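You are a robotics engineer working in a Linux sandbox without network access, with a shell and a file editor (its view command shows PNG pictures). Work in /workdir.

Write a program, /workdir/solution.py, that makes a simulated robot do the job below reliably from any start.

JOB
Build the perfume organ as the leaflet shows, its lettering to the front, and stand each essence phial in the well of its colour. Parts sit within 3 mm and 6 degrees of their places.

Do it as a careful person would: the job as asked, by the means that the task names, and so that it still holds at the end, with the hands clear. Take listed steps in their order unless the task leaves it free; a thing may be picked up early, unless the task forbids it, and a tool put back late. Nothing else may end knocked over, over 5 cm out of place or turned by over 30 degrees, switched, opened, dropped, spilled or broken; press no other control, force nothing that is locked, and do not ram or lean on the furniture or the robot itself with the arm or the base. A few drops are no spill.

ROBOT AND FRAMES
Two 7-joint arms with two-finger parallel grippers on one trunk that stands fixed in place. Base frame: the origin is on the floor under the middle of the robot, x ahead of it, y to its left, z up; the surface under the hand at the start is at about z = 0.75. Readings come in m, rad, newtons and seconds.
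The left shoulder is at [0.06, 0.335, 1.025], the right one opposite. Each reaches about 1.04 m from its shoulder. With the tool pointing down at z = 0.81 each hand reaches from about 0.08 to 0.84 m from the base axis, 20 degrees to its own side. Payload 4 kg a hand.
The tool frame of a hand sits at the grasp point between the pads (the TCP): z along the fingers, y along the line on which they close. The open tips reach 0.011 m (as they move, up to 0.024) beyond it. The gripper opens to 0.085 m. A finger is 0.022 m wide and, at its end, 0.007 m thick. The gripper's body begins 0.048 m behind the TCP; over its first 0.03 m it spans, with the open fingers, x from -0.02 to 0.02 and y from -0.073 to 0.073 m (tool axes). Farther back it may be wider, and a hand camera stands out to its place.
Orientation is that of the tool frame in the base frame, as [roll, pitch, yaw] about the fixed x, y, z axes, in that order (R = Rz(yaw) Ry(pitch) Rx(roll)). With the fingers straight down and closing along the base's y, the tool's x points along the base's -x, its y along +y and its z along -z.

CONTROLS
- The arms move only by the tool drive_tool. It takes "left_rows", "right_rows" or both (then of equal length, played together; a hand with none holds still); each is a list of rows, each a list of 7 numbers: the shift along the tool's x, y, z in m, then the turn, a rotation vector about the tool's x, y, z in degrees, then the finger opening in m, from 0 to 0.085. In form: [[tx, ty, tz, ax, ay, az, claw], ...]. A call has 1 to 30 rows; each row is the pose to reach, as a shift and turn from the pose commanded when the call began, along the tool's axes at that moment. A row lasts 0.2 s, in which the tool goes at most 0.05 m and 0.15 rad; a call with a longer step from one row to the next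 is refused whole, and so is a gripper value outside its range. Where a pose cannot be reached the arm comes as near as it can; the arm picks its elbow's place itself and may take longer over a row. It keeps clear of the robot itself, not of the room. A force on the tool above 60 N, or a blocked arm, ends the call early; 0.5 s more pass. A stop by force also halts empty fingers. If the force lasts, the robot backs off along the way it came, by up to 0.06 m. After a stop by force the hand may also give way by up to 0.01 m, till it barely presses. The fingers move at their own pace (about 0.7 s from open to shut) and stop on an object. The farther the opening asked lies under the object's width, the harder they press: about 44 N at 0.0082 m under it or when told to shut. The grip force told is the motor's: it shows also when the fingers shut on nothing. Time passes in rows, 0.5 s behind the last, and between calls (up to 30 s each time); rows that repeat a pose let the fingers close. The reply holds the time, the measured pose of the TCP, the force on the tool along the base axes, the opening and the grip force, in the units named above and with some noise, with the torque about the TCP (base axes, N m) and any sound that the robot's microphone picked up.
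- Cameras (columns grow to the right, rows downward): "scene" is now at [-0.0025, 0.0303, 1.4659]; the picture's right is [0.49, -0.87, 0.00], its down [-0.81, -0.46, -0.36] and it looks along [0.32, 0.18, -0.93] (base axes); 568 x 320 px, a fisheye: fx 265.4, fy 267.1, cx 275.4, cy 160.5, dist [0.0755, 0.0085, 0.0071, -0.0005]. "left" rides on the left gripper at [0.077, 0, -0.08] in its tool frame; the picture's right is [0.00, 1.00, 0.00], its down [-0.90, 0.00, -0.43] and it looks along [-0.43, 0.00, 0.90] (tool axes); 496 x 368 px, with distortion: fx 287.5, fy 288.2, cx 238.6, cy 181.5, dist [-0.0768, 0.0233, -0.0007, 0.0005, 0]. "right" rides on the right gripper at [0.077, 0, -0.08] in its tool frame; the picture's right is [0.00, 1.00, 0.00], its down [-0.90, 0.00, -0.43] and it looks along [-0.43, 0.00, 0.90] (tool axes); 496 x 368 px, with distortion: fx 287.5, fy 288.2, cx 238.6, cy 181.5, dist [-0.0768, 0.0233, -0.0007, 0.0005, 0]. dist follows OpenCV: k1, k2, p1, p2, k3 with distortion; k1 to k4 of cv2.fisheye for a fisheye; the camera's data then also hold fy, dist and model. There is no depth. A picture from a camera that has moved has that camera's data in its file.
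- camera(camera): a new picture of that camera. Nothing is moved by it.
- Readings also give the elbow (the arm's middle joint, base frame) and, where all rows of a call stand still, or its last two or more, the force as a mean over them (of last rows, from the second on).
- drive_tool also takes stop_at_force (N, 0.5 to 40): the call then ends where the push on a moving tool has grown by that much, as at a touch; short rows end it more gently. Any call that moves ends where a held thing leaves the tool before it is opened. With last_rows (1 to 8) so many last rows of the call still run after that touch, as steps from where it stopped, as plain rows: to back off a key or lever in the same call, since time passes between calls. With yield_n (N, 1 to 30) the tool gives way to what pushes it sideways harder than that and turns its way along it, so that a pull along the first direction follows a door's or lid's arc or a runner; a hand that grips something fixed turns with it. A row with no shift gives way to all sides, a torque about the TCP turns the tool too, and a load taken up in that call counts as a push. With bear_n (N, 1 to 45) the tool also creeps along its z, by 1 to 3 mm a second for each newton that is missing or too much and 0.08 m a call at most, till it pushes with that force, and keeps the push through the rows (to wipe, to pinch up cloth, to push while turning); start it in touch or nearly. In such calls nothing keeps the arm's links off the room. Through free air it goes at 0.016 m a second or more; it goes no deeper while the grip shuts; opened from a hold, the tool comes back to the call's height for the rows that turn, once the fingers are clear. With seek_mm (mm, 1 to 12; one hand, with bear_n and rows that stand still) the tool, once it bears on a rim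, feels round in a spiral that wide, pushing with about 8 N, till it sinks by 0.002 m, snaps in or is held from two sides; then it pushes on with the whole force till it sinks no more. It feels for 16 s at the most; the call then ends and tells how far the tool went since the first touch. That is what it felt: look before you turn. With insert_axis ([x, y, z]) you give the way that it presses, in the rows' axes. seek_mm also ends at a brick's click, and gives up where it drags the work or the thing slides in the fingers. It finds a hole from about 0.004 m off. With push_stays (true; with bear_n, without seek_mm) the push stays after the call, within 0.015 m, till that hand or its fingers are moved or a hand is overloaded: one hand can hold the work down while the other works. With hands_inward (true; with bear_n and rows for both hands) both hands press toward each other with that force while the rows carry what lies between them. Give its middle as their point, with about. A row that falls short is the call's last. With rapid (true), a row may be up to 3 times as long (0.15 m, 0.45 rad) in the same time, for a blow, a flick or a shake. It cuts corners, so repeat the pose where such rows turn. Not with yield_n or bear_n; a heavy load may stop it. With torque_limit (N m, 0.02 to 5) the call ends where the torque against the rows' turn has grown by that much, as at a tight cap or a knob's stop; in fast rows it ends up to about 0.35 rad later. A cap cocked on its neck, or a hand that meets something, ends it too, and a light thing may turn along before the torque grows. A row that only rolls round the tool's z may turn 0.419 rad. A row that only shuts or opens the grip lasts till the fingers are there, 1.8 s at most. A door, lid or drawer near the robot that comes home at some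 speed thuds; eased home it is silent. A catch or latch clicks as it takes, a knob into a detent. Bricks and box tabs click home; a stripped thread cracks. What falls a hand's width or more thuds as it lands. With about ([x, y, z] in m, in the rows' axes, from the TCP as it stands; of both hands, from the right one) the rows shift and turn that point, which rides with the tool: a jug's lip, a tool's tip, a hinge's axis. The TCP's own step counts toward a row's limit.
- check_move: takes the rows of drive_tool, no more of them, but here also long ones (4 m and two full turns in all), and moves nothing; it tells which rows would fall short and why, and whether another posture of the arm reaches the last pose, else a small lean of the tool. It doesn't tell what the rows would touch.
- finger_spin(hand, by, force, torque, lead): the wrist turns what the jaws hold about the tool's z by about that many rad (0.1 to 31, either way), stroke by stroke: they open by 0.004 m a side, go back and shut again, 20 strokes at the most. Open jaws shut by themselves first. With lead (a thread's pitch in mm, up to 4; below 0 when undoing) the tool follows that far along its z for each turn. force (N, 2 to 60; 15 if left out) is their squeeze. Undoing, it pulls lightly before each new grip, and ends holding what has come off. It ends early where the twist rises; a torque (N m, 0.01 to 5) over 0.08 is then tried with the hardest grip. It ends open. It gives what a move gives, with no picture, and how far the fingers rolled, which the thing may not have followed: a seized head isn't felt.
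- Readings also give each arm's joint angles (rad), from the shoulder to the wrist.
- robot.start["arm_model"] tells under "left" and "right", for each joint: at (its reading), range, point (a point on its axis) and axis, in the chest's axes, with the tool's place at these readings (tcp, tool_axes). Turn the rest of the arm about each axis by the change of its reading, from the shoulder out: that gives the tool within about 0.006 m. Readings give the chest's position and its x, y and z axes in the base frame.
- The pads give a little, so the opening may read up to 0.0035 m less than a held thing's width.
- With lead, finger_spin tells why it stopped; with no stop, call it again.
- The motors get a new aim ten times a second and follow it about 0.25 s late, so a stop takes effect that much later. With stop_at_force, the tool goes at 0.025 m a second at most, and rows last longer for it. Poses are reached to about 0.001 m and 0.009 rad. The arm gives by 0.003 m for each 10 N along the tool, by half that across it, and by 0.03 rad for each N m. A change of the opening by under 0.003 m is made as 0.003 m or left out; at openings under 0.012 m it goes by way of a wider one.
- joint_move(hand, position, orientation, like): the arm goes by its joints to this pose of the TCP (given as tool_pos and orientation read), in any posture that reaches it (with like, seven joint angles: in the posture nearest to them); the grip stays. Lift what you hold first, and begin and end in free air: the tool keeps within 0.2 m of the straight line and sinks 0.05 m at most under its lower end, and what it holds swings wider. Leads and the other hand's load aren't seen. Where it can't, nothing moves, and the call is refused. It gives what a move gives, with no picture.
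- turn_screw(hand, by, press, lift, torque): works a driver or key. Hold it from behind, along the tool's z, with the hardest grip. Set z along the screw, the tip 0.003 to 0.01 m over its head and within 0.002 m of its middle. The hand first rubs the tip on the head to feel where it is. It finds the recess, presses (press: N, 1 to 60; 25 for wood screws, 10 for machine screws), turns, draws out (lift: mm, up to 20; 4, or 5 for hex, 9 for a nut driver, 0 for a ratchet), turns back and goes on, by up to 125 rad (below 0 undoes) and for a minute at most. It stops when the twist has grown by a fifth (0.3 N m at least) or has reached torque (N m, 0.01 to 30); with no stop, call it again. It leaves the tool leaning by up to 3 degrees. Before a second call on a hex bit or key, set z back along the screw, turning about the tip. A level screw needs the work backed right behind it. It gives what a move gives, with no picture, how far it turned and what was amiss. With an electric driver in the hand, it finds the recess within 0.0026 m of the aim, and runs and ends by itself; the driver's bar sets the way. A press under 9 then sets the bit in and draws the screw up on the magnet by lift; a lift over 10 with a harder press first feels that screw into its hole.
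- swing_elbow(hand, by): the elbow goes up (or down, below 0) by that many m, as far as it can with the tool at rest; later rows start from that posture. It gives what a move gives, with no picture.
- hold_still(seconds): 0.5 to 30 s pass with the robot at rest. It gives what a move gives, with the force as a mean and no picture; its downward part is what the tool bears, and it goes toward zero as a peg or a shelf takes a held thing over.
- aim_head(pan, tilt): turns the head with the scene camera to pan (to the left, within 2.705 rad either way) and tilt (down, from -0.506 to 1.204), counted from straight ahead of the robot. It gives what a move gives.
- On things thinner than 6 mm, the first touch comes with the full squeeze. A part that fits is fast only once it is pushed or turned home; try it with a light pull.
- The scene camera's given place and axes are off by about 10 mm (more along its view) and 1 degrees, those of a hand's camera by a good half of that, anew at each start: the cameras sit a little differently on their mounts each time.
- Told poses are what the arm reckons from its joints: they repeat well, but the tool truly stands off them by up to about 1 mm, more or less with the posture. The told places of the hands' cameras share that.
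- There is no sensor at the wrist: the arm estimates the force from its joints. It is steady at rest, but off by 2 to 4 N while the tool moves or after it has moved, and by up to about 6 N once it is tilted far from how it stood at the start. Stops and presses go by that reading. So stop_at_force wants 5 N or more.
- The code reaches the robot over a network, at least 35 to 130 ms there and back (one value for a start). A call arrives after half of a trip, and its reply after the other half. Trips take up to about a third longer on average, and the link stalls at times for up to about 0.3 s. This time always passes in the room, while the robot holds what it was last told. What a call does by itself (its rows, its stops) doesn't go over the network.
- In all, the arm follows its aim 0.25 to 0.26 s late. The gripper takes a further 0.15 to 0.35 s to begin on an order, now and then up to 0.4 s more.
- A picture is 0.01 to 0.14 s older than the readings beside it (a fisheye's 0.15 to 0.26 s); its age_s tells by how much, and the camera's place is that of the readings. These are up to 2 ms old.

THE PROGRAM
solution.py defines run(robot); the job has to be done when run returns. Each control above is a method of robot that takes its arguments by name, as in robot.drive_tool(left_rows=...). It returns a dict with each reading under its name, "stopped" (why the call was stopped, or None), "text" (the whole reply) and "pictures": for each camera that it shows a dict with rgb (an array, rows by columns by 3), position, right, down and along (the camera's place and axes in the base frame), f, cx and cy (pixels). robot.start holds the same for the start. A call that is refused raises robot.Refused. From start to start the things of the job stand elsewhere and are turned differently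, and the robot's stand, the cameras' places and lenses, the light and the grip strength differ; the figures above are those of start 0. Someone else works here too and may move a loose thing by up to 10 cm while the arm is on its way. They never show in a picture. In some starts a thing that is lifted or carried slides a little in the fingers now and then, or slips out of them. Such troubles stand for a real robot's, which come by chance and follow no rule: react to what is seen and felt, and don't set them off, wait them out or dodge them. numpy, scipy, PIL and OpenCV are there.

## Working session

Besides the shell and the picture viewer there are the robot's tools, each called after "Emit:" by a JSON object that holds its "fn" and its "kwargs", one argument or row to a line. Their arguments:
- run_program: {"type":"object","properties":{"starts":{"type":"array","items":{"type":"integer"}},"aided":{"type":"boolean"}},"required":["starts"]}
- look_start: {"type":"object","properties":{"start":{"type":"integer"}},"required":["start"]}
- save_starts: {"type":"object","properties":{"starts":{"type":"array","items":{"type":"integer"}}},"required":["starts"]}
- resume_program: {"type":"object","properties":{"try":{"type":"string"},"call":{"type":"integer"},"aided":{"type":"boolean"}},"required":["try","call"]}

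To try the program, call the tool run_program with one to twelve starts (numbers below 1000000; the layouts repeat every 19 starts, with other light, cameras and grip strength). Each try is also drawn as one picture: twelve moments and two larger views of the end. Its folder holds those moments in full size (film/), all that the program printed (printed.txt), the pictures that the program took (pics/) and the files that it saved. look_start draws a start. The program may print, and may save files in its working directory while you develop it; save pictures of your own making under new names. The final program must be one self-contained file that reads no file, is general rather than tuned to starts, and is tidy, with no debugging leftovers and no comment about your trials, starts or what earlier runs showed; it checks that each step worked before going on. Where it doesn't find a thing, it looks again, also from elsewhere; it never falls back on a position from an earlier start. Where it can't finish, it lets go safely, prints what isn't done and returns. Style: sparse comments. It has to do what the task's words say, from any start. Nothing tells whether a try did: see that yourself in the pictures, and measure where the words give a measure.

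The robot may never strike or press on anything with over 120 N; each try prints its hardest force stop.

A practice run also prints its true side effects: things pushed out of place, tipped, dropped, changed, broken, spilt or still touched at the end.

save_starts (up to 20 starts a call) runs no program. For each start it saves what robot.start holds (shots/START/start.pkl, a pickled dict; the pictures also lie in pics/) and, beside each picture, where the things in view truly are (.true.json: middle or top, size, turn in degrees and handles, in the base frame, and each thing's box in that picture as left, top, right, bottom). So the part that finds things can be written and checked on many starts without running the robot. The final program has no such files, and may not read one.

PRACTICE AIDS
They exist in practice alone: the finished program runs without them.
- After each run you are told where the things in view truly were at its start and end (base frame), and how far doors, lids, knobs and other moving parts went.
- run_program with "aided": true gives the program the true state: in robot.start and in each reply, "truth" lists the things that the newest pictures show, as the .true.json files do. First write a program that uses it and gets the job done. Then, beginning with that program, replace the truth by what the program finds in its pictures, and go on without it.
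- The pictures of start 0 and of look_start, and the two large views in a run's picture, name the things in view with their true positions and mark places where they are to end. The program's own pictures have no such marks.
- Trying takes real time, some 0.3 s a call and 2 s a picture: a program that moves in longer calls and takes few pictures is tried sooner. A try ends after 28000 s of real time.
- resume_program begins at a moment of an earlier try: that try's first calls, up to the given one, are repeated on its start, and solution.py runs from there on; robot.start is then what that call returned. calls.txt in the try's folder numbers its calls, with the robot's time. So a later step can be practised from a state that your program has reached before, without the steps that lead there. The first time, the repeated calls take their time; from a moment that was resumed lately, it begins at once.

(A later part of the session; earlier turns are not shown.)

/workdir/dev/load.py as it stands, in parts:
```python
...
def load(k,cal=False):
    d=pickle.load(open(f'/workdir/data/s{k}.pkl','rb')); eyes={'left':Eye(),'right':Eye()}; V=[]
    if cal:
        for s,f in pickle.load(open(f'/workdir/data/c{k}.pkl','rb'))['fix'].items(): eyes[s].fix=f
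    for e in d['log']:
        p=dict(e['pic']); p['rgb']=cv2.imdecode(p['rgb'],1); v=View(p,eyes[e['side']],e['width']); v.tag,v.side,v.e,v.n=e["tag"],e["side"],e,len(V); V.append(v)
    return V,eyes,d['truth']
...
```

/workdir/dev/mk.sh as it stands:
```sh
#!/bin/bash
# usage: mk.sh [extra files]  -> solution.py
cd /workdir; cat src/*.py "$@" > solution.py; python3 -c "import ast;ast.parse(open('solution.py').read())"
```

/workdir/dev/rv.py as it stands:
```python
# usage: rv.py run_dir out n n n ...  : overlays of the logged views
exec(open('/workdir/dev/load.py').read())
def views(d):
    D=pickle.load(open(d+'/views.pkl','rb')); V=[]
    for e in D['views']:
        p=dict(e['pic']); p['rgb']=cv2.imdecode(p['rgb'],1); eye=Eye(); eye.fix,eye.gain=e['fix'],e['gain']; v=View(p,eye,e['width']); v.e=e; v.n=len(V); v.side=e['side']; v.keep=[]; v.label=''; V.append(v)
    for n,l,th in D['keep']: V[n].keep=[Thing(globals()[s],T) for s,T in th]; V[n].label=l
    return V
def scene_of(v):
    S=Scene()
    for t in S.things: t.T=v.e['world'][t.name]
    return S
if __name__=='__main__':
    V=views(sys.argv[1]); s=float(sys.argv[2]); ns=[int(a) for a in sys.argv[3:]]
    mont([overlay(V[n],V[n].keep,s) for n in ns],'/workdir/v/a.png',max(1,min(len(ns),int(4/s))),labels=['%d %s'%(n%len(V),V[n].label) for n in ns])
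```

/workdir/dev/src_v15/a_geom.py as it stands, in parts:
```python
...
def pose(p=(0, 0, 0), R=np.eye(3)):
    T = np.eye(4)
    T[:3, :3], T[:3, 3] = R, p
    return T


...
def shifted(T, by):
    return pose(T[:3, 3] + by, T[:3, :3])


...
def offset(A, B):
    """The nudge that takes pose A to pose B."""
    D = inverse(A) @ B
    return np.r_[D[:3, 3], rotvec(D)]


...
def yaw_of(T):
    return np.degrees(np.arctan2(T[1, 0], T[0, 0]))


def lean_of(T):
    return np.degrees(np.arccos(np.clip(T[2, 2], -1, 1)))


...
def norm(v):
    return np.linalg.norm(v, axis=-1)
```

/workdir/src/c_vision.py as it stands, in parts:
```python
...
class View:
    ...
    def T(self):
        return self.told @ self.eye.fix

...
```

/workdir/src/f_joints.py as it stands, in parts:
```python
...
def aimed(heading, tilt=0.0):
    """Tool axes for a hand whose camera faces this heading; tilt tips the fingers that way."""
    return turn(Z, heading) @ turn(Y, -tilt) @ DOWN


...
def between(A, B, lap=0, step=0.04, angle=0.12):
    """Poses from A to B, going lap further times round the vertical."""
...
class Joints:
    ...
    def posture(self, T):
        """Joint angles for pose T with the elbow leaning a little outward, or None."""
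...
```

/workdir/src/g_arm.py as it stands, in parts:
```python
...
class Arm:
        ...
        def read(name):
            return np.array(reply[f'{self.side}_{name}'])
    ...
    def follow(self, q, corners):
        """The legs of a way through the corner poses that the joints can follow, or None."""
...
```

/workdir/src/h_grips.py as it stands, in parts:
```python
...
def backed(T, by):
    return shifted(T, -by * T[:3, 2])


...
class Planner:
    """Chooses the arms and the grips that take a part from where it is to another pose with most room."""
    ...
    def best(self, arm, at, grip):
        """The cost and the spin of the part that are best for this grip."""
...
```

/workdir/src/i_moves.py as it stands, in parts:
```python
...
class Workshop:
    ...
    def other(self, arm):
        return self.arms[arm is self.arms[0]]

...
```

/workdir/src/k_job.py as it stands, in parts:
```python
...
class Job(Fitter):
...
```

```bash
cd /workdir; grep -v "refit\|    nb" runs/016_start25/log.txt | awk '/^crest left 2.1 call 170/,/TROUBLE 232/' | cut -c1-130 | grep -v "confirm.*phial\|BLOCKED\|SEEK" | head -36; python3 - <<'EOF'
exec(open('/workdir/dev/rv.py').read().split("if __name__")[0])
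V=views('/workdir/runs/016_start25')
print([(v.n,v.label) for v in V[58:72]])
for v in V[28::6]: 
    S=scene_of(v); print(v.n,S.base.T[:3,3]*1000,'%.2f'%yaw_of(S.base.T),[np.round(offset(p.home,p.T)[:3]*1000,1) for p in S.parts[2:5] if p.T is not None and v.n>58][:3]) if v.n<130 else 0
EOF
```

```text
crest left 2.1 call 170
  confirm crest [60] 0.85 0.64 252 hue 6.0 [ 0.2 -0.2 -0.4 -0.5  3.1 -3.7]
  confirm crest [61] 0.81 0.67 217 hue 6.0 [-0.3  0.2  1.2 -0.3  2.4  1.1]
  confirm crest [62] 0.69 0.53 174 hue 6.0 [-0.2  0.   0.1 -0.4 -3.  -3.6]
 grip 12.0 [-0.9 -0.5  0.1]
 hand 63 0.70 0.71 96 [-0.3 -0.  -0.3  0.1  2.5 -0. ]
 seat 0.98 52 [-1.5  0.2 -0.  -0.  -0.   1.4]
 hand 64 0.70 0.60 96 [-0.1  0.   0.   0.3 -0.9 -0.1]
 seat 1.00 48 [ 0.3 -0.2  0.   0.  -0.  -0.3]
 hand 65 0.72 0.58 96 [-0.2  0.   0.2  0.1 -1.7  0.2]
 seat 1.00 52 [-0.2  0.4  0.   0.  -0.   0.2]
 hand 66 0.70 0.64 96 [ 0.1 -0.  -0.1  0.2  1.   0.1]
 seat 1.00 48 [-0.1 -0.3 -0.  -0.  -0.   0.1]
 hand 67 0.68 0.49 96 [-0.1 -0.1 -0.   0.1  0.6 -0.1]
 seat 1.00 48 [ 1.2 -0.7  0.   0.   0.  -1.1]
 hand 68 0.68 0.64 96 [ 0.   0.  -0.   0.3  0.7  0. ]
 seat 1.00 48 [-1.   0.6  0.   0.  -0.   0.9]
 hand 69 0.74 0.59 97 [-0.2  0.  -0.  -0.2  1.1  0.6]
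 seat 0.98 50 [-0.3  0.1  0.   0.  -0.   0.2]
 hand 70 0.66 0.58 97 [ 0.1 -0.  -0.2  0.   2.3  0.2]
 seat 1.00 48 [ 0.1 -0.1  0.   0.  -0.  -0.1]
TROUBLE 211 ('the crest does not go in',) None
 hand 71 0.62 0.34 96 [ 0.6  0.1 -0.6  0.1  1.9 -0.4]
  confirm crest [72] 0.82 0.50 252 hue 6.0 [ 0.1 -0.  -0.3  0.1  2.2  3.3]
  confirm green tier [73, 74, 75, 76, 77, 78] 0.99 0.98 1057 hue 0.3 [ 3.3  0.1  1.1 -1.  -0.7 -1.1]
  confirm pink tier [73, 74, 75, 76, 77, 78] 1.00 1.00 899 hue 0.3 [ 3.4  0.2  1.7 -1.1 -1.1  0.7]
  confirm cream tier [73, 74, 75, 76, 77, 78] 0.99 0.98 741 hue 0.1 [ 2.9  0.6  1.9 -0.7 -3.1  5.4]
TROUBLE 232 ('no grip for the green tier',) None
[(58, 'cream tier place'), (59, 'cream tier'), (60, 'crest'), (61, 'crest'), (62, 'crest'), (63, 'crest place'), (64, 'crest place'), (65, 'crest place'), (66, 'crest place'), (67, 'crest place'), (68, 'crest place'), (69, 'crest place'), (70, 'crest place'), (71, 'crest held')]
28 [467.33  20.6  759.54] -176.17 []
34 [467.52  20.61 759.61] -176.16 []
40 [467.68  20.18 759.73] -176.12 []
46 [465.9   20.39 759.52] -176.48 []
52 [466.17  19.8  759.8 ] -176.37 []
58 [466.24  19.52 759.79] -176.45 []
64 [464.56  19.27 759.75] -176.36 [array([-0. , -0.3, -0.6]), array([ 0. , -0.2, -1. ]), array([-0.5, -0. , -1.1])]
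70 [464.5   19.15 759.82] -176.36 [array([-0. , -0.3, -0.6]), array([ 0. , -0.2, -1. ]), array([-0.5, -0. , -1.1])]
76 [464.58  19.06 759.84] -176.36 [array([-0. , -0.3, -0.6]), array([ 0. , -0.2, -1. ]), array([-0.5, -0. , -1.1])]
82 [464.58  19.06 759.84] -176.36 [array([-3.3, -0.1,  0.5]), array([-3.4, -0.1,  0.7]), array([-3.5, -0.5,  0.9])]
88 [464.58  19.06 759.84] -176.36 [array([-2.1,  0.4, -0.8]), array([-2.4,  0.3, -0.6]), array([-2.7,  0. , -0.6])]
94 [464.27  18.71 759.9 ] -176.34 [array([-2.1,  0.4, -0.8]), array([-2.4,  0.3, -0.6]), array([-2.7,  0. , -0.6])]
100 [464.4   18.51 759.93] -176.35 [array([-2.1,  0.4, -0.8]), array([-2.4,  0.3, -0.6]), array([-2.7,  0. , -0.6])]
106 [464.4   18.51 759.93] -176.35 [array([-3.6, -0.2,  0.5]), array([-3.5, -0.5,  0.6]), array([-2.7,  0. , -0.6])]
112 [464.4   18.51 759.93] -176.35 [array([-2.3,  0.4, -0.9]), array([-2.5,  0.1, -0.7]), array([-2.7, -0.5, -0.6])]
118 [465.63  19.11 759.95] -176.42 [array([-2.3,  0.4, -0.9]), array([-2.5,  0.1, -0.7]), array([-2.7, -0.5, -0.6])]
124 [465.63  19.11 759.95] -176.42 [array([-2.3,  0.4, -0.9]), array([-2.5,  0.1, -0.7]), array([-2.8,  0.1,  0. ])]
```

```bash
cd /workdir; grep -H "^cal" runs/01[4-6]*/log.txt | sed 's/runs.//; s/.log.txt:cal//' | cut -c1-110; grep -h "^ in\|^ BLOCKED" runs/01[56]*/log.txt | wc -l; for d in runs/01[56]*; do awk '/ call [0-9]+$/ {cur=$0} /^ seat/ && cur ~ /crest|tier/ && !seen[cur]++ {printf "%s%s:%s ", substr(cur,1,2), (cur ~ /left/)?"L":"R", substr($0,index($0,"["),15)} END {print ""}' $d/log.txt; done
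```

```text
014_start19 left 12 [  4.2   4.5  -2.7 -13.2   2.7   4.4] [387.9 100.6 758. ] -89.99445261956433
014_start19 right 12 [ 1.6 -0.5  6.7  1.7  5.7  2.7] [388.1 100.8 759.2] -89.95831820717657
014_start20 left 12 [-0.4  1.3 -5.4 -0.5  2.2  1.7] [468.9  -9.8 757.9] 83.4009984627368
014_start20 right 13 [-2.4  5.5 -6.6  0.6  9.1  3.9] [468.9  -9.6 758.9] 83.26224355431958
015_start19 left 12 [  4.3   4.4  -2.7 -13.5   2.3   4.6] [387.9 100.6 758. ] -90.00476325188036
015_start19 right 12 [ 1.7 -0.5  6.7  1.4  5.6  2.9] [388.  100.8 759.2] -89.97153496168418
015_start20 left 12 [-0.5  1.2 -5.4 -0.4  2.4  1.1] [469.   -9.8 758. ] 83.44319357799596
015_start20 right 13 [-2.4  5.5 -6.6  0.6  9.1  3.6] [469.   -9.5 758.8] 83.28303488569392
015_start21 left 12 [-0.8  0.3 -3.7 -1.5 -3.8 -3.8] [388.9  52.8 758. ] -88.7640871942933
015_start21 right 12 [ 2.6  1.7  4.4  0.8 -4.8 -6.2] [388.2  52.  758.8] -88.83812765379183
015_start24 left 12 [-3.3  1.9  2.6 -5.7 -9.1  9.7] [488.  100.  758.5] -89.86199484764064
015_start24 right 12 [ 3.7 -2.1  6.1  5.1 -7.2  7.1] [488.   99.4 758.6] -90.00127338707046
016_start21 left 12 [-0.8  0.4 -3.7 -1.2 -3.7 -3.4] [388.8  52.7 758. ] -88.79609237383265
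016_start21 right 12 [ 2.6  1.7  4.3  0.8 -4.9 -6.7] [388.1  52.1 758.8] -88.81386535259705
016_start23 left 12 [ 3.   0.4 -2.8 10.1  9.5  6.6] [369.9  48.6 758.3] -87.95489866676012
016_start23 right 12 [-0.4  0.8 -3.3 -3.1 -0.3  4.9] [370.   48.7 759. ] -87.8896138902105
016_start24 left 12 [-3.2  1.9  2.5 -5.7 -9.2 10.4] [488.   99.9 758.6] -89.90488761994439
016_start24 right 12 [ 3.7 -2.1  6.1  5.  -7.   6.8] [488.   99.3 758.7] -89.97472980006104
016_start25 left 11 [ -0.7  -0.8  -9.    2.7  -8.2 -17.1] [466.2  20.  758.1] -175.92611107349336
016_start25 right 12 [ 0.7 -0.1 -5.6  5.5  1.3  4.6] [467.3  20.6 759.5] -176.17342015792048
125
grL:[-0.7 -0.3  0.2 piL:[ 0.1 -0.   0.1 crR:[-0.1  0.8  0.  crL:[ 0.2 -0.6 -0.  
grL:[ 0.5 -0.4  0.3 piL:[-0.5  0.3 -0.3 crL:[ 0.  -0.6  0.  crL:[ 0.6 -0.1  0.  
grL:[-0.1  0.3  0.1 piL:[0.2 0.7 0.  0. 
grL:[-0.7  1.2  0.2 piL:[ 0.1  0.3  0.2 crL:[ 0.1  0.1  0.  crL:[ 0.1 -0.4  0.  
grL:[ 0.2  0.5  0.1 piL:[0.  0.4 0.1 0. crR:[-1.6 -0.2  0.2 crL:[ 1.1  0.4 -0.  crL:[ 1.1  0.2 -0.1 
crR:[-0.5 -0.1  0.2 
grL:[-0.9  1.3  0.2 piL:[-0.   0.   0.2 crL:[-0.2 -0.1  0.1 crL:[ 0.1 -0.4  0.  
grL:[-1.6  0.3 -0.2 piL:[ 0.  -0.1  0.1 crL:[ 0.3 -0.3 -0.  crL:[-1.5  0.2 -0.  crL:[ 0.4 -0.3  0.  crL:[ 1.3  0.3 -0.  
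```

```bash
cd /workdir; cat > dev/t_route.py <<'EOF'
exec(open('/workdir/dev/rv.py').read().split("if __name__")[0])
def case(run,lay,label,call):
    V=views('/workdir/runs/'+run); C=pickle.load(open('/workdir/runs/'+run+'/views.pkl','rb'))['calls']
    class R: start=pickle.load(open(f'/workdir/shots/{lay}/start.pkl','rb'))
    v=[v for v in V if v.label.startswith(label) and v.e['call']<call][-1]
    for c in C[v.e['call']:call]: print(c[0],c[1],c[3],c[4][0],c[4][3])
    J=Job(R); J.scene=scene_of(v); S=J.scene; S.level=S.base.T[2,3]
    arm=[a for a in J.arms if a.side==v.side][0]; o=J.other(arm); o.T=pose([.42,.56*o.sign,1.12],aimed(180))
    part=[p for p in S.parts if p.name==label][0]
    P=Planner(S,J.arms,part); g=min(P.grips,key=lambda g:norm(offset(part.T@g.T,v.tool)*[1,1,1,.1,.1,.1]))
    c,place=P.best(arm,part.home,g); end=shifted(place@g.T,.052*Z)
    print('end',end[:3,3],'heading %.0f tilt %.0f'%(yaw_of(end)+180,180-lean_of(end)),'posture',arm.joints.posture(end))
    wrist = np.clip(backed(end, 0.3)[:2, 3] * [1, arm.sign], (0.36, 0.08), (0.46, 0.5)) * [1, arm.sign]
    per=pose([*(wrist + 0.3 * end[:2, 2]), 1.13], end[:3, :3]); q=arm.joints.posture(per); print('perch',per[:3,3],q)
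    if q is not None: print(arm.joints.follow(q,between(per,pose([*end[:2,3],1.13],end[:3,:3]))),arm.joints.follow(q,between(per,pose([*end[:2,3],1.03],end[:3,:3]))))
case('016_start24',5,'yellow phial',216)
case('016_start23',4,'crest',371)
EOF
python3 dev/t_route.py
```

```text
214 drive_tool None [0.5196, -0.2085, 0.8269] [0.4193, -0.5593, 1.1191]
215 drive_tool None [0.5197, -0.2086, 0.8569] [0.4193, -0.5593, 1.1191]
216 drive_tool None [0.459, 0.0018, 1.1313] [0.4192, -0.5593, 1.119]
end [0.54 0.17 0.98] heading 360 tilt 15 posture [-0.26  0.55 -0.97  1.64  0.7   1.04  2.23]
perch [0.54 0.17 1.13] [-0.27  0.44 -1.05  1.28  0.55  1.43  2.42]
(array([-0.26,  0.45, -1.05,  1.26,  0.56,  1.44,  2.43]), np.float64(0.605031243736958)) (array([-0.28,  0.5 , -1.01,  1.53,  0.62,  1.16,  2.32]), np.float64(0.661198772368802))
367 drive_tool None [0.5685, -0.0886, 0.9519] [0.4739, -0.1459, 0.9294]
368 drive_tool None [0.5685, -0.0886, 0.952] [0.4739, -0.1458, 0.9291]
369 drive_tool None [0.5687, -0.0369, 1.0003] [0.4738, -0.1458, 0.9291]
370 drive_tool None [0.4228, 0.562, 1.122] [0.4739, -0.1456, 0.9292]
371 drive_tool None [0.4231, 0.5616, 1.1218] [0.4669, -0.1461, 1.1305]
end [0.46 0.08 1.03] heading 272 tilt 0 posture [ 0.53  0.76 -0.67  0.92  0.44  1.59  0.56]
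perch [ 0.46 -0.08  1.13] [ 0.09  0.51 -0.88  1.09  0.39  1.71  0.75]
(array([ 0.62,  0.8 , -0.77,  0.5 ,  0.56,  1.94,  0.62]), np.float64(0.097080343379091)) (array([ 0.49,  0.78, -0.79,  0.92,  0.52,  1.61,  0.52]), np.float64(0.368258844484292))
```

```bash
cd /workdir; cat > dev/x1.py <<'EOF'

def run(robot):
    np.set_printoptions(precision=2,suppress=True)
    rep=robot.hold_still(seconds=0.5)
    st=dict(robot.start); print('arm_model' in st, [k for k in st][:40])
    q0=np.array(rep['left_joint angles']); print(q0, rep['left_tool_pos'], rep['left_orientation'])
    e=Rotation.from_matrix(aimed(0,15)).as_euler('xyz').tolist()
    for pos,like in (([.54,.17,1.13],[-0.27,0.44,-1.05,1.28,0.55,1.43,2.42]),([.54,.17,1.13],None),([.46,.0,1.13],None)):
        try:
            k=dict(like=like) if like else {}
            r=robot.joint_move(hand='left',position=pos,orientation=e,**k); print('ok',r['left_joint angles'],r['time_s']-rep['time_s'],r['text'][:200]); break
        except robot.Refused as x: print('refused',x)
EOF
dev/mk.sh dev/x1.py
```

```text
(no output)
```

Emit:
{"fn": "resume_program", "kwargs": {
  "try": "016_start24",
  "call": 216
}}

```text
start 24: the program ran to its end; ended at 399 s after 4 calls; force stops 0; side effects: or yellow is still touched; picture: runs/017_start24/film.png
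truly, at the start (base frame, m): organ base middle [0.488, 0.1, 0.77], turned -90.0 degrees; stepped cheek middle [0.576, -0.218, 0.845], turned 180.0 degrees; stepped cheek middle [0.628, -0.218, 0.845], turned 180.0 degrees; green tier middle [0.479, 0.39, 0.767], turned -90.0 degrees; brown essence phial middle [0.461, -0.272, 0.788], turned -69.0 degrees; black essence phial middle [0.393, -0.203, 0.788], turned -111.0 degrees; teal essence phial middle [0.519, -0.154, 0.788], turned -43.0 degrees; grey essence phial middle [0.461, -0.095, 0.788], turned -108.0 degrees; pink tier middle [0.555, 0.39, 0.767], turned -90.0 degrees; red essence phial middle [0.403, -0.095, 0.788], turned -160.0 degrees; purple essence phial middle [0.519, -0.272, 0.788], turned -17.0 degrees; pink essence phial middle [0.461, -0.154, 0.788], turned -95.0 degrees; blue essence phial middle [0.403, -0.272, 0.788], turned -121.0 degrees; cream tier middle [0.403, 0.39, 0.767], turned -90.0 degrees; yellow essence phial middle [0.519, -0.213, 0.788], turned -30.0 degrees; green essence phial middle [0.461, -0.213, 0.788], turned -82.0 degrees
truly, at the end (base frame, m): organ base middle [0.488, 0.1, 0.77], turned -90.0 degrees; stepped cheek middle [0.508, -0.012, 0.859], turned -90.0 degrees; stepped cheek middle [0.508, 0.212, 0.859], turned -90.0 degrees; green tier middle [0.451, 0.099, 0.801], turned -90.0 degrees; brown essence phial middle [0.461, -0.272, 0.788], turned -69.0 degrees; black essence phial middle [0.393, -0.203, 0.788], turned -111.0 degrees; teal essence phial middle [0.519, -0.154, 0.788], turned -43.0 degrees; grey essence phial middle [0.461, -0.095, 0.788], turned -108.0 degrees; pink tier middle [0.499, 0.099, 0.833], turned -90.0 degrees; red essence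 phial middle [0.403, -0.095, 0.788], turned -160.0 degrees; purple essence phial middle [0.519, -0.272, 0.788], turned -17.0 degrees; pink essence phial middle [0.461, -0.154, 0.788], turned -95.0 degrees; blue essence phial middle [0.403, -0.272, 0.788], turned -121.0 degrees; cream tier middle [0.547, 0.1, 0.865], turned -90.0 degrees; yellow essence phial middle [0.459, -0.003, 1.092], turned -30.0 degrees; green essence phial middle [0.461, -0.213, 0.788], turned -82.0 degrees
True ['stopped', 'text', 'time_s', 'left_tool_pos', 'left_orientation', 'left_contact_force', 'left_moment', 'left_width', 'left_gripper_force', 'left_joint angles', 'left_elbow', 'right_tool_pos', 'right_orientation', 'right_contact_force', 'right_moment', 'right_width', 'right_gripper_force', 'right_joint angles', 'right_elbow', "left joints allow a turn about the tool's z of", 'chest position', 'chest axes', 'head pan, tilt', 'pictures', 'arm_model']
[ 0.2   0.44 -0.61  1.14  0.05  1.45 -2.32] [0.4588, 0.0017, 1.1311] [3.142, 0.267, 1.576]
refused it found no way there; nothing moved
refused it found no way there; nothing moved
refused it found no way there; nothing moved
```

```bash
cd /workdir; python3 - <<'EOF'
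import pickle
for d in ('21','23','24','25'):
    C=pickle.load(open(f'/workdir/runs/016_start{d}/views.pkl','rb'))['calls']
    print(d,'joint moves',[(c[0],round(c[2]-[p[2] for p in C[:c[0]-1] if p[2]][-1],1),c[4][1],c[4][4]) for c in C if c[1]=='joint_move'][:9])
EOF
cat > dev/x1.py <<'EOF'

def run(robot):
    np.set_printoptions(precision=2,suppress=True)
    print(robot.start["left joints allow a turn about the tool's z of"])
    t=robot.start['time_s']
    for pos,h,tilt in (([.46,0,1.13],270,15),([.46,0,1.13],250,15),([.46,0,1.13],225,15),([.46,0,1.13],180,15),([.46,0,1.13],90,15),([.46,0,1.13],0,15),([.46,0,1.13],270,15),([.46,0,1.13],270,0),([.46,.1,1.13],270,30),([.46,.1,1.2],0,15),([.46,.1,1.13],90,15)):
        try:
            r=robot.joint_move(hand='left',position=pos,orientation=Rotation.from_matrix(aimed(h,tilt)).as_euler('xyz').tolist()); print(h,tilt,'ok',r['left_joint angles'],round(r['time_s']-t,1),r['left_width']); t=r['time_s']
        except robot.Refused as x: print(h,tilt,'refused',x)
EOF
dev/mk.sh dev/x1.py
```

```text
21 joint moves [(35, 2.3, 0.085, 0.085), (166, 5.8, 0.0585, 0.0585), (296, 5.8, 0.0343, 0.0343), (319, 6.7, 0.0343, 0.0339), (341, 5.9, 0.0343, 0.0343), (363, 5.9, 0.0343, 0.0343), (385, 6.0, 0.0343, 0.0343), (407, 5.1, 0.0343, 0.0343), (451, 5.5, 0.0343, 0.0343)]
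23 joint moves [(4, 13.0, 0.0852, 0.0852), (27, 5.5, 0.0852, 0.0852), (39, 3.3, 0.0852, 0.0852), (160, 6.1, 0.0585, 0.024), (164, 13.4, 0.0585, 0.024), (191, 12.4, 0.0585, 0.024), (218, 12.5, 0.0585, 0.024), (245, 12.5, 0.0585, 0.024), (272, 12.5, 0.0585, 0.024)]
24 joint moves [(24, 6.5, 0.0853, 0.0853), (27, 4.4, 0.0853, 0.0853), (39, 3.3, 0.0853, 0.0853), (69, 3.0, 0.0853, 0.0853), (317, 10.9, 0.0335, 0.0195), (392, 4.9, 0.0335, 0.0345), (414, 6.2, 0.0335, 0.0335), (455, 7.2, 0.0335, 0.0335)]
25 joint moves [(4, 12.8, 0.0853, 0.0853), (27, 6.2, 0.0853, 0.0853), (39, 3.3, 0.0853, 0.0853), (309, 6.3, 0.026, 0.0237), (325, 4.0, 0.026, 0.0237), (366, 2.4, 0.026, 0.0343)]
```

Emit:
{"fn": "resume_program", "kwargs": {
  "try": "016_start24",
  "call": 216
}}

```text
start 24: the program ran to its end; ended at 417 s after 11 calls; force stops 0; side effects: or yellow is still touched; picture: runs/018_start24/film.png
truly, at the start (base frame, m): organ base middle [0.488, 0.1, 0.77], turned -90.0 degrees; stepped cheek middle [0.576, -0.218, 0.845], turned 180.0 degrees; stepped cheek middle [0.628, -0.218, 0.845], turned 180.0 degrees; green tier middle [0.479, 0.39, 0.767], turned -90.0 degrees; brown essence phial middle [0.461, -0.272, 0.788], turned -69.0 degrees; black essence phial middle [0.393, -0.203, 0.788], turned -111.0 degrees; teal essence phial middle [0.519, -0.154, 0.788], turned -43.0 degrees; grey essence phial middle [0.461, -0.095, 0.788], turned -108.0 degrees; pink tier middle [0.555, 0.39, 0.767], turned -90.0 degrees; red essence phial middle [0.403, -0.095, 0.788], turned -160.0 degrees; purple essence phial middle [0.519, -0.272, 0.788], turned -17.0 degrees; pink essence phial middle [0.461, -0.154, 0.788], turned -95.0 degrees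; blue essence phial middle [0.403, -0.272, 0.788], turned -121.0 degrees; cream tier middle [0.403, 0.39, 0.767], turned -90.0 degrees; yellow essence phial middle [0.519, -0.213, 0.788], turned -30.0 degrees; green essence phial middle [0.461, -0.213, 0.788], turned -82.0 degrees
truly, at the end (base frame, m): organ base middle [0.488, 0.1, 0.77], turned -90.0 degrees; stepped cheek middle [0.508, -0.012, 0.859], turned -90.0 degrees; stepped cheek middle [0.508, 0.212, 0.859], turned -90.0 degrees; green tier middle [0.451, 0.099, 0.801], turned -90.0 degrees; brown essence phial middle [0.461, -0.272, 0.788], turned -69.0 degrees; black essence phial middle [0.393, -0.203, 0.788], turned -111.0 degrees; teal essence phial middle [0.519, -0.154, 0.788], turned -43.0 degrees; grey essence phial middle [0.461, -0.095, 0.788], turned -108.0 degrees; pink tier middle [0.499, 0.099, 0.833], turned -90.0 degrees; red essence phial middle [0.403, -0.095, 0.788], turned -160.0 degrees; purple essence phial middle [0.519, -0.272, 0.788], turned -17.0 degrees; pink essence phial middle [0.461, -0.154, 0.788], turned -95.0 degrees; blue essence phial middle [0.403, -0.272, 0.788], turned -121.0 degrees; cream tier middle [0.547, 0.1, 0.865], turned -90.0 degrees; yellow essence phial middle [0.46, 0.103, 1.092], turned 150.0 degrees; green essence phial middle [0.461, -0.213, 0.788], turned -82.0 degrees
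[6.109, -0.873]
270 15 ok [0.206, 0.443, -0.606, 1.133, 0.051, 1.452, -2.32] 0.8 0.02
250 15 ok [0.264, 0.503, -0.527, 1.023, 0.0, 1.578, -1.944] 1.8 0.02
225 15 ok [0.311, 0.604, -0.543, 0.853, 0.04, 1.758, -1.552] 1.9 0.02
180 15 refused it found no way there; nothing moved
90 15 refused it found no way there; nothing moved
0 15 refused it found no way there; nothing moved
270 15 ok [0.586, 0.384, 0.051, 1.143, -0.243, 1.48, -2.107] 2.6 0.02
270 0 ok [0.728, 0.518, 0.089, 0.894, -0.047, 1.733, -2.229] 1.5 0.02
270 30 ok [0.171, 0.227, -0.019, 1.459, -0.517, 1.374, -1.679] 2.5 0.02
0 15 refused it found no way there; nothing moved
90 15 ok [0.4, 0.524, -0.52, 0.986, 0.44, 1.876, 0.782] 7.8 0.02
```

```bash
cd /workdir; grep -v "refit\|    nb" runs/016_start23/log.txt | awk '/^crest left 3.3/,/TROUBLE 371/' | grep -v "confirm.*\(phial\|tier\|pot\|cheek\)" | cut -c1-130; python3 - <<'EOF'
import pickle
D=pickle.load(open(f'/workdir/runs/016_start23/views.pkl','rb')); C=D['calls']
for i in (310,311,312,331,332,333,352,353,354,355,356,357): c=C[i]; print(c[0],c[1],str(c[3])[:90],c[4][:3])
EOF
```

```text
crest left 3.3 right 1.0 call 305
  confirm crest [122] 0.66 0.51 152 hue 0.1 [ 0.   0.5 -0.9 -0.2  2.3 -2.8]
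  confirm crest [123] 0.79 0.49 169 hue 0.1 [ 0.4  1.2 -2.8 -1.2 -1.  -1. ]
TROUBLE 313 ('the fingers meet something at the crest',) None
  confirm crest [124, 125, 126, 127, 128, 129] 0.72 0.74 1258 hue 0.1 [-0.2 -1.   3.6 -0.3  3.5  1.7]
crest left 3.2 right 1.3 call 325
  confirm crest [130] 0.70 0.48 106 hue 0.0 [-0.2  0.7 -1.5 -0.5  1.8 -3.4]
  confirm crest [131] 0.79 0.51 147 hue 0.1 [ 0.3  1.2 -1.6 -0.5 -0.8  3.6]
TROUBLE 334 ('the fingers meet something at the crest',) None
  confirm crest [132, 133, 134, 135, 136, 137] 0.71 0.72 1260 hue 0.1 [-0.  -1.8  3.2  0.9  2.8  0. ]
crest left 3.6 right 1.4 call 346
  confirm crest [138] 0.63 0.47 224 hue 0.2 [ 0.2 -3.6 -1.4 -1.4  0.7  2. ]
  confirm crest [139] 0.68 0.29 216 hue 0.1 [-0.2  0.   0.  -3.5 -0.5 -2.1]
  confirm crest [140] 0.68 0.47 189 hue 0.2 [-0.2  1.3  0.9 -2.1 -1.7 -1.9]
 grip 46.5 [2.1 1.9 4. ]
 hand 141 0.51 0.35 173 [-0.5  0.1  0.9 -3.1  8.1  2.6]
  confirm crest [142] 0.84 0.85 259 hue 6.0 [  3.6   0.4   5.4 -17.1 -17.8  -0.5]
  confirm crest [143] 0.78 0.63 218 hue 6.0 [ 0.4  0.5 -0.6 -5.3 -2.2 -4.3]
  confirm crest [144] 0.83 0.51 176 hue 6.0 [ 0.2  0.4 -0.3  2.   1.   2.8]
 grip 12.0 [ 0.  -2.3  3. ]
 NOTE swing right crest
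TROUBLE 371 ('no way for the crest',) None
311 camera None [None, None, None]
312 drive_tool stopped in row 13 (left hand): the force on the tool changed by as much as was asked; the  [[0.569, 0.2608, 0.779], 0.0591, [1.5, 0.4, 1.0]]
313 drive_tool None [[0.567, 0.2587, 0.8066], 0.0591, [1.0, 1.6, -2.3]]
332 camera None [None, None, None]
333 drive_tool stopped in row 12 (left hand): the force on the tool changed by as much as was asked; the  [[0.5684, 0.2566, 0.7769], 0.0591, [-0.2, 0.6, 3.9]]
334 drive_tool None [[0.5679, 0.2554, 0.8038], 0.0591, [-1.7, 1.3, -1.6]]
353 camera None [None, None, None]
354 drive_tool None [[0.5693, 0.2551, 0.7752], 0.0465, [2.1, 1.9, 4.0]]
355 drive_tool None [[0.5685, 0.2556, 0.8034], 0.0465, [-1.2, 1.6, -2.4]]
356 drive_tool None [[0.5684, -0.0366, 1.0435], 0.0465, [-1.2, 1.4, -1.8]]
357 drive_tool None [[0.5681, -0.0889, 0.9515], 0.0465, [1.4, 0.4, -0.3]]
358 camera None [None, None, None]
```

```bash
cd /workdir && ls && ls src dev && wc -l src/*.py && cat dev/mk.sh dev/dbg.py dev/sub.py dev/sum.sh
```

```text
data
dev
pics
runs
shots
solution.py
src
start0
v
dev:
ba.py
base0.py
cal_l11.pkl
cal_l6.pkl
cal_l7.pkl
cal_r11.pkl
cal_r6.pkl
cal_r7.pkl
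collect.py
crop.py
dbg.py
load.py
meas.py
mk.sh
mont.py
ortho.py
rv.py
src_v15
sub.py
sum.sh
t1.py
t2.py
t3.py
t4.py
t5.py
t6.py
t7.py
t_cal.py
t_cal2.py
t_fing.py
t_plan.py
t_route.py
t_scan.py
t_search.py
t_unwrap.py
x1.py
x_servo.py

src:
a_geom.py
b_shapes.py
c_vision.py
d_search.py
e_scene.py
f_joints.py
g_arm.py
h_grips.py
i_moves.py
j_job.py
k_job.py
   92 src/a_geom.py
  295 src/b_shapes.py
  217 src/c_vision.py
  119 src/d_search.py
  192 src/e_scene.py
   90 src/f_joints.py
  136 src/g_arm.py
  130 src/h_grips.py
  129 src/i_moves.py
  158 src/j_job.py
  150 src/k_job.py
 1708 total
#!/bin/bash
# usage: mk.sh [extra files]  -> solution.py
cd /workdir; cat src/*.py "$@" > solution.py; python3 -c "import ast;ast.parse(open('solution.py').read())"

# ---- development only
import pickle, time, traceback
np.set_printoptions(precision=1,suppress=True,linewidth=200)
_T=[]; _L=[]; _V=[]; _K=[]; _N=[0,0]; _R=[None]
def dbg(*a): _L.append(' '.join(str(x) for x in a))
def calls(): return _N[0]
def seen(arm,view):
    view.n=len(_V); p=dict(_R[0]); p['rgb']=cv2.imencode('.png',p['rgb'])[1]
    _V.append(dict(side=arm.side,pic=p,width=arm.width,fix=arm.eye.fix,gain=arm.eye.gain,call=_N[0],told=arm.told,q=arm.q,world={t.name:t.T for t in _J[0].scene.things},held=arm.held and arm.held.name,grip=arm.hold))
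def keep(view,label,things,others):
    nm={BASE:'BASE',CHEEK:'CHEEK',TIER:'TIER',CREST:'CREST',PHIAL:'PHIAL',POT:'POT',LEAFLET:'LEAFLET'}
    _K.append((view.n,label,[(nm[t.shape],t.T) for t in things]))
class _Spy:
    def __init__(s,r): s.r=r; s.start=r.start; s.Refused=r.Refused; s.truth={}
    def __getattr__(s,n):
        def f(**k):
            rep=getattr(s.r,n)(**k); _N[0]+=1
            if n=='camera': _R[0]=rep['pictures'][k['camera']]
            if 'sound' in rep['text'].lower() or 'thud' in rep['text'].lower(): dbg('  SOUND',_N[0],[l for l in rep['text'].split('\n') if 'sound' in l.lower() or 'thud' in l.lower()])
            s.last=rep; s.stop=rep.get('stopped') if n!='camera' else getattr(s,'stop',None); _T.append((_N[0],n,rep.get('time_s'),rep.get('stopped'),[rep.get(a+b) for a in ('left_','right_') for b in ('tool_pos','width','contact_force')])); _N[1]=rep.get('time_s',_N[1])
            return rep
        return f
_J=[None]; _init=Job.__init__
def _i(self,robot): _J[0]=self; _init(self,robot)
Job.__init__=_i
_run=run
def run(robot):
    t0=time.time()
    try: _run(_Spy(robot))
    except Exception: dbg(traceback.format_exc()); print(traceback.format_exc()[-600:])
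    print('calls',_N[0],'sim',_N[1],'pics',len(_V),'real %.0f'%(time.time()-t0))
    open('log.txt','w').write('\n'.join(_L)+'\n'); pickle.dump(dict(views=_V,keep=_K,calls=_T),open('views.pkl','wb'))
def sub(f,*pairs):
    f='/workdir/src/'+f if not f.startswith(('/','dev/')) else f
    s=open(f).read()
    for a,b in zip(pairs[::2],pairs[1::2]):
        assert s.count(a)==1,(f,a,s.count(a)); s=s.replace(a,b)
    open(f,'w').write(s)
#!/bin/bash
# sum.sh run-prefix : the eventful lines of each log
for d in /workdir/runs/$1*; do echo "== $(basename $d) $(tail -2 $d/printed.txt | tr '\n' ' ' | cut -c1-150)"; awk '/^look over/ {over=1} / call [0-9]+$/ {cur=$0; shown=0; started=1; if($0 ~ /NOTE/) print; next} /BLOCKED|SEEK|SLID|TROUBLE|SOUND|sweep|Traceback|Error|NOTE/ || (started && /  found/) { if(!shown){print cur; shown=1}; print }' $d/log.txt | cut -c1-${2:-110} | head -${3:-40}; done
```

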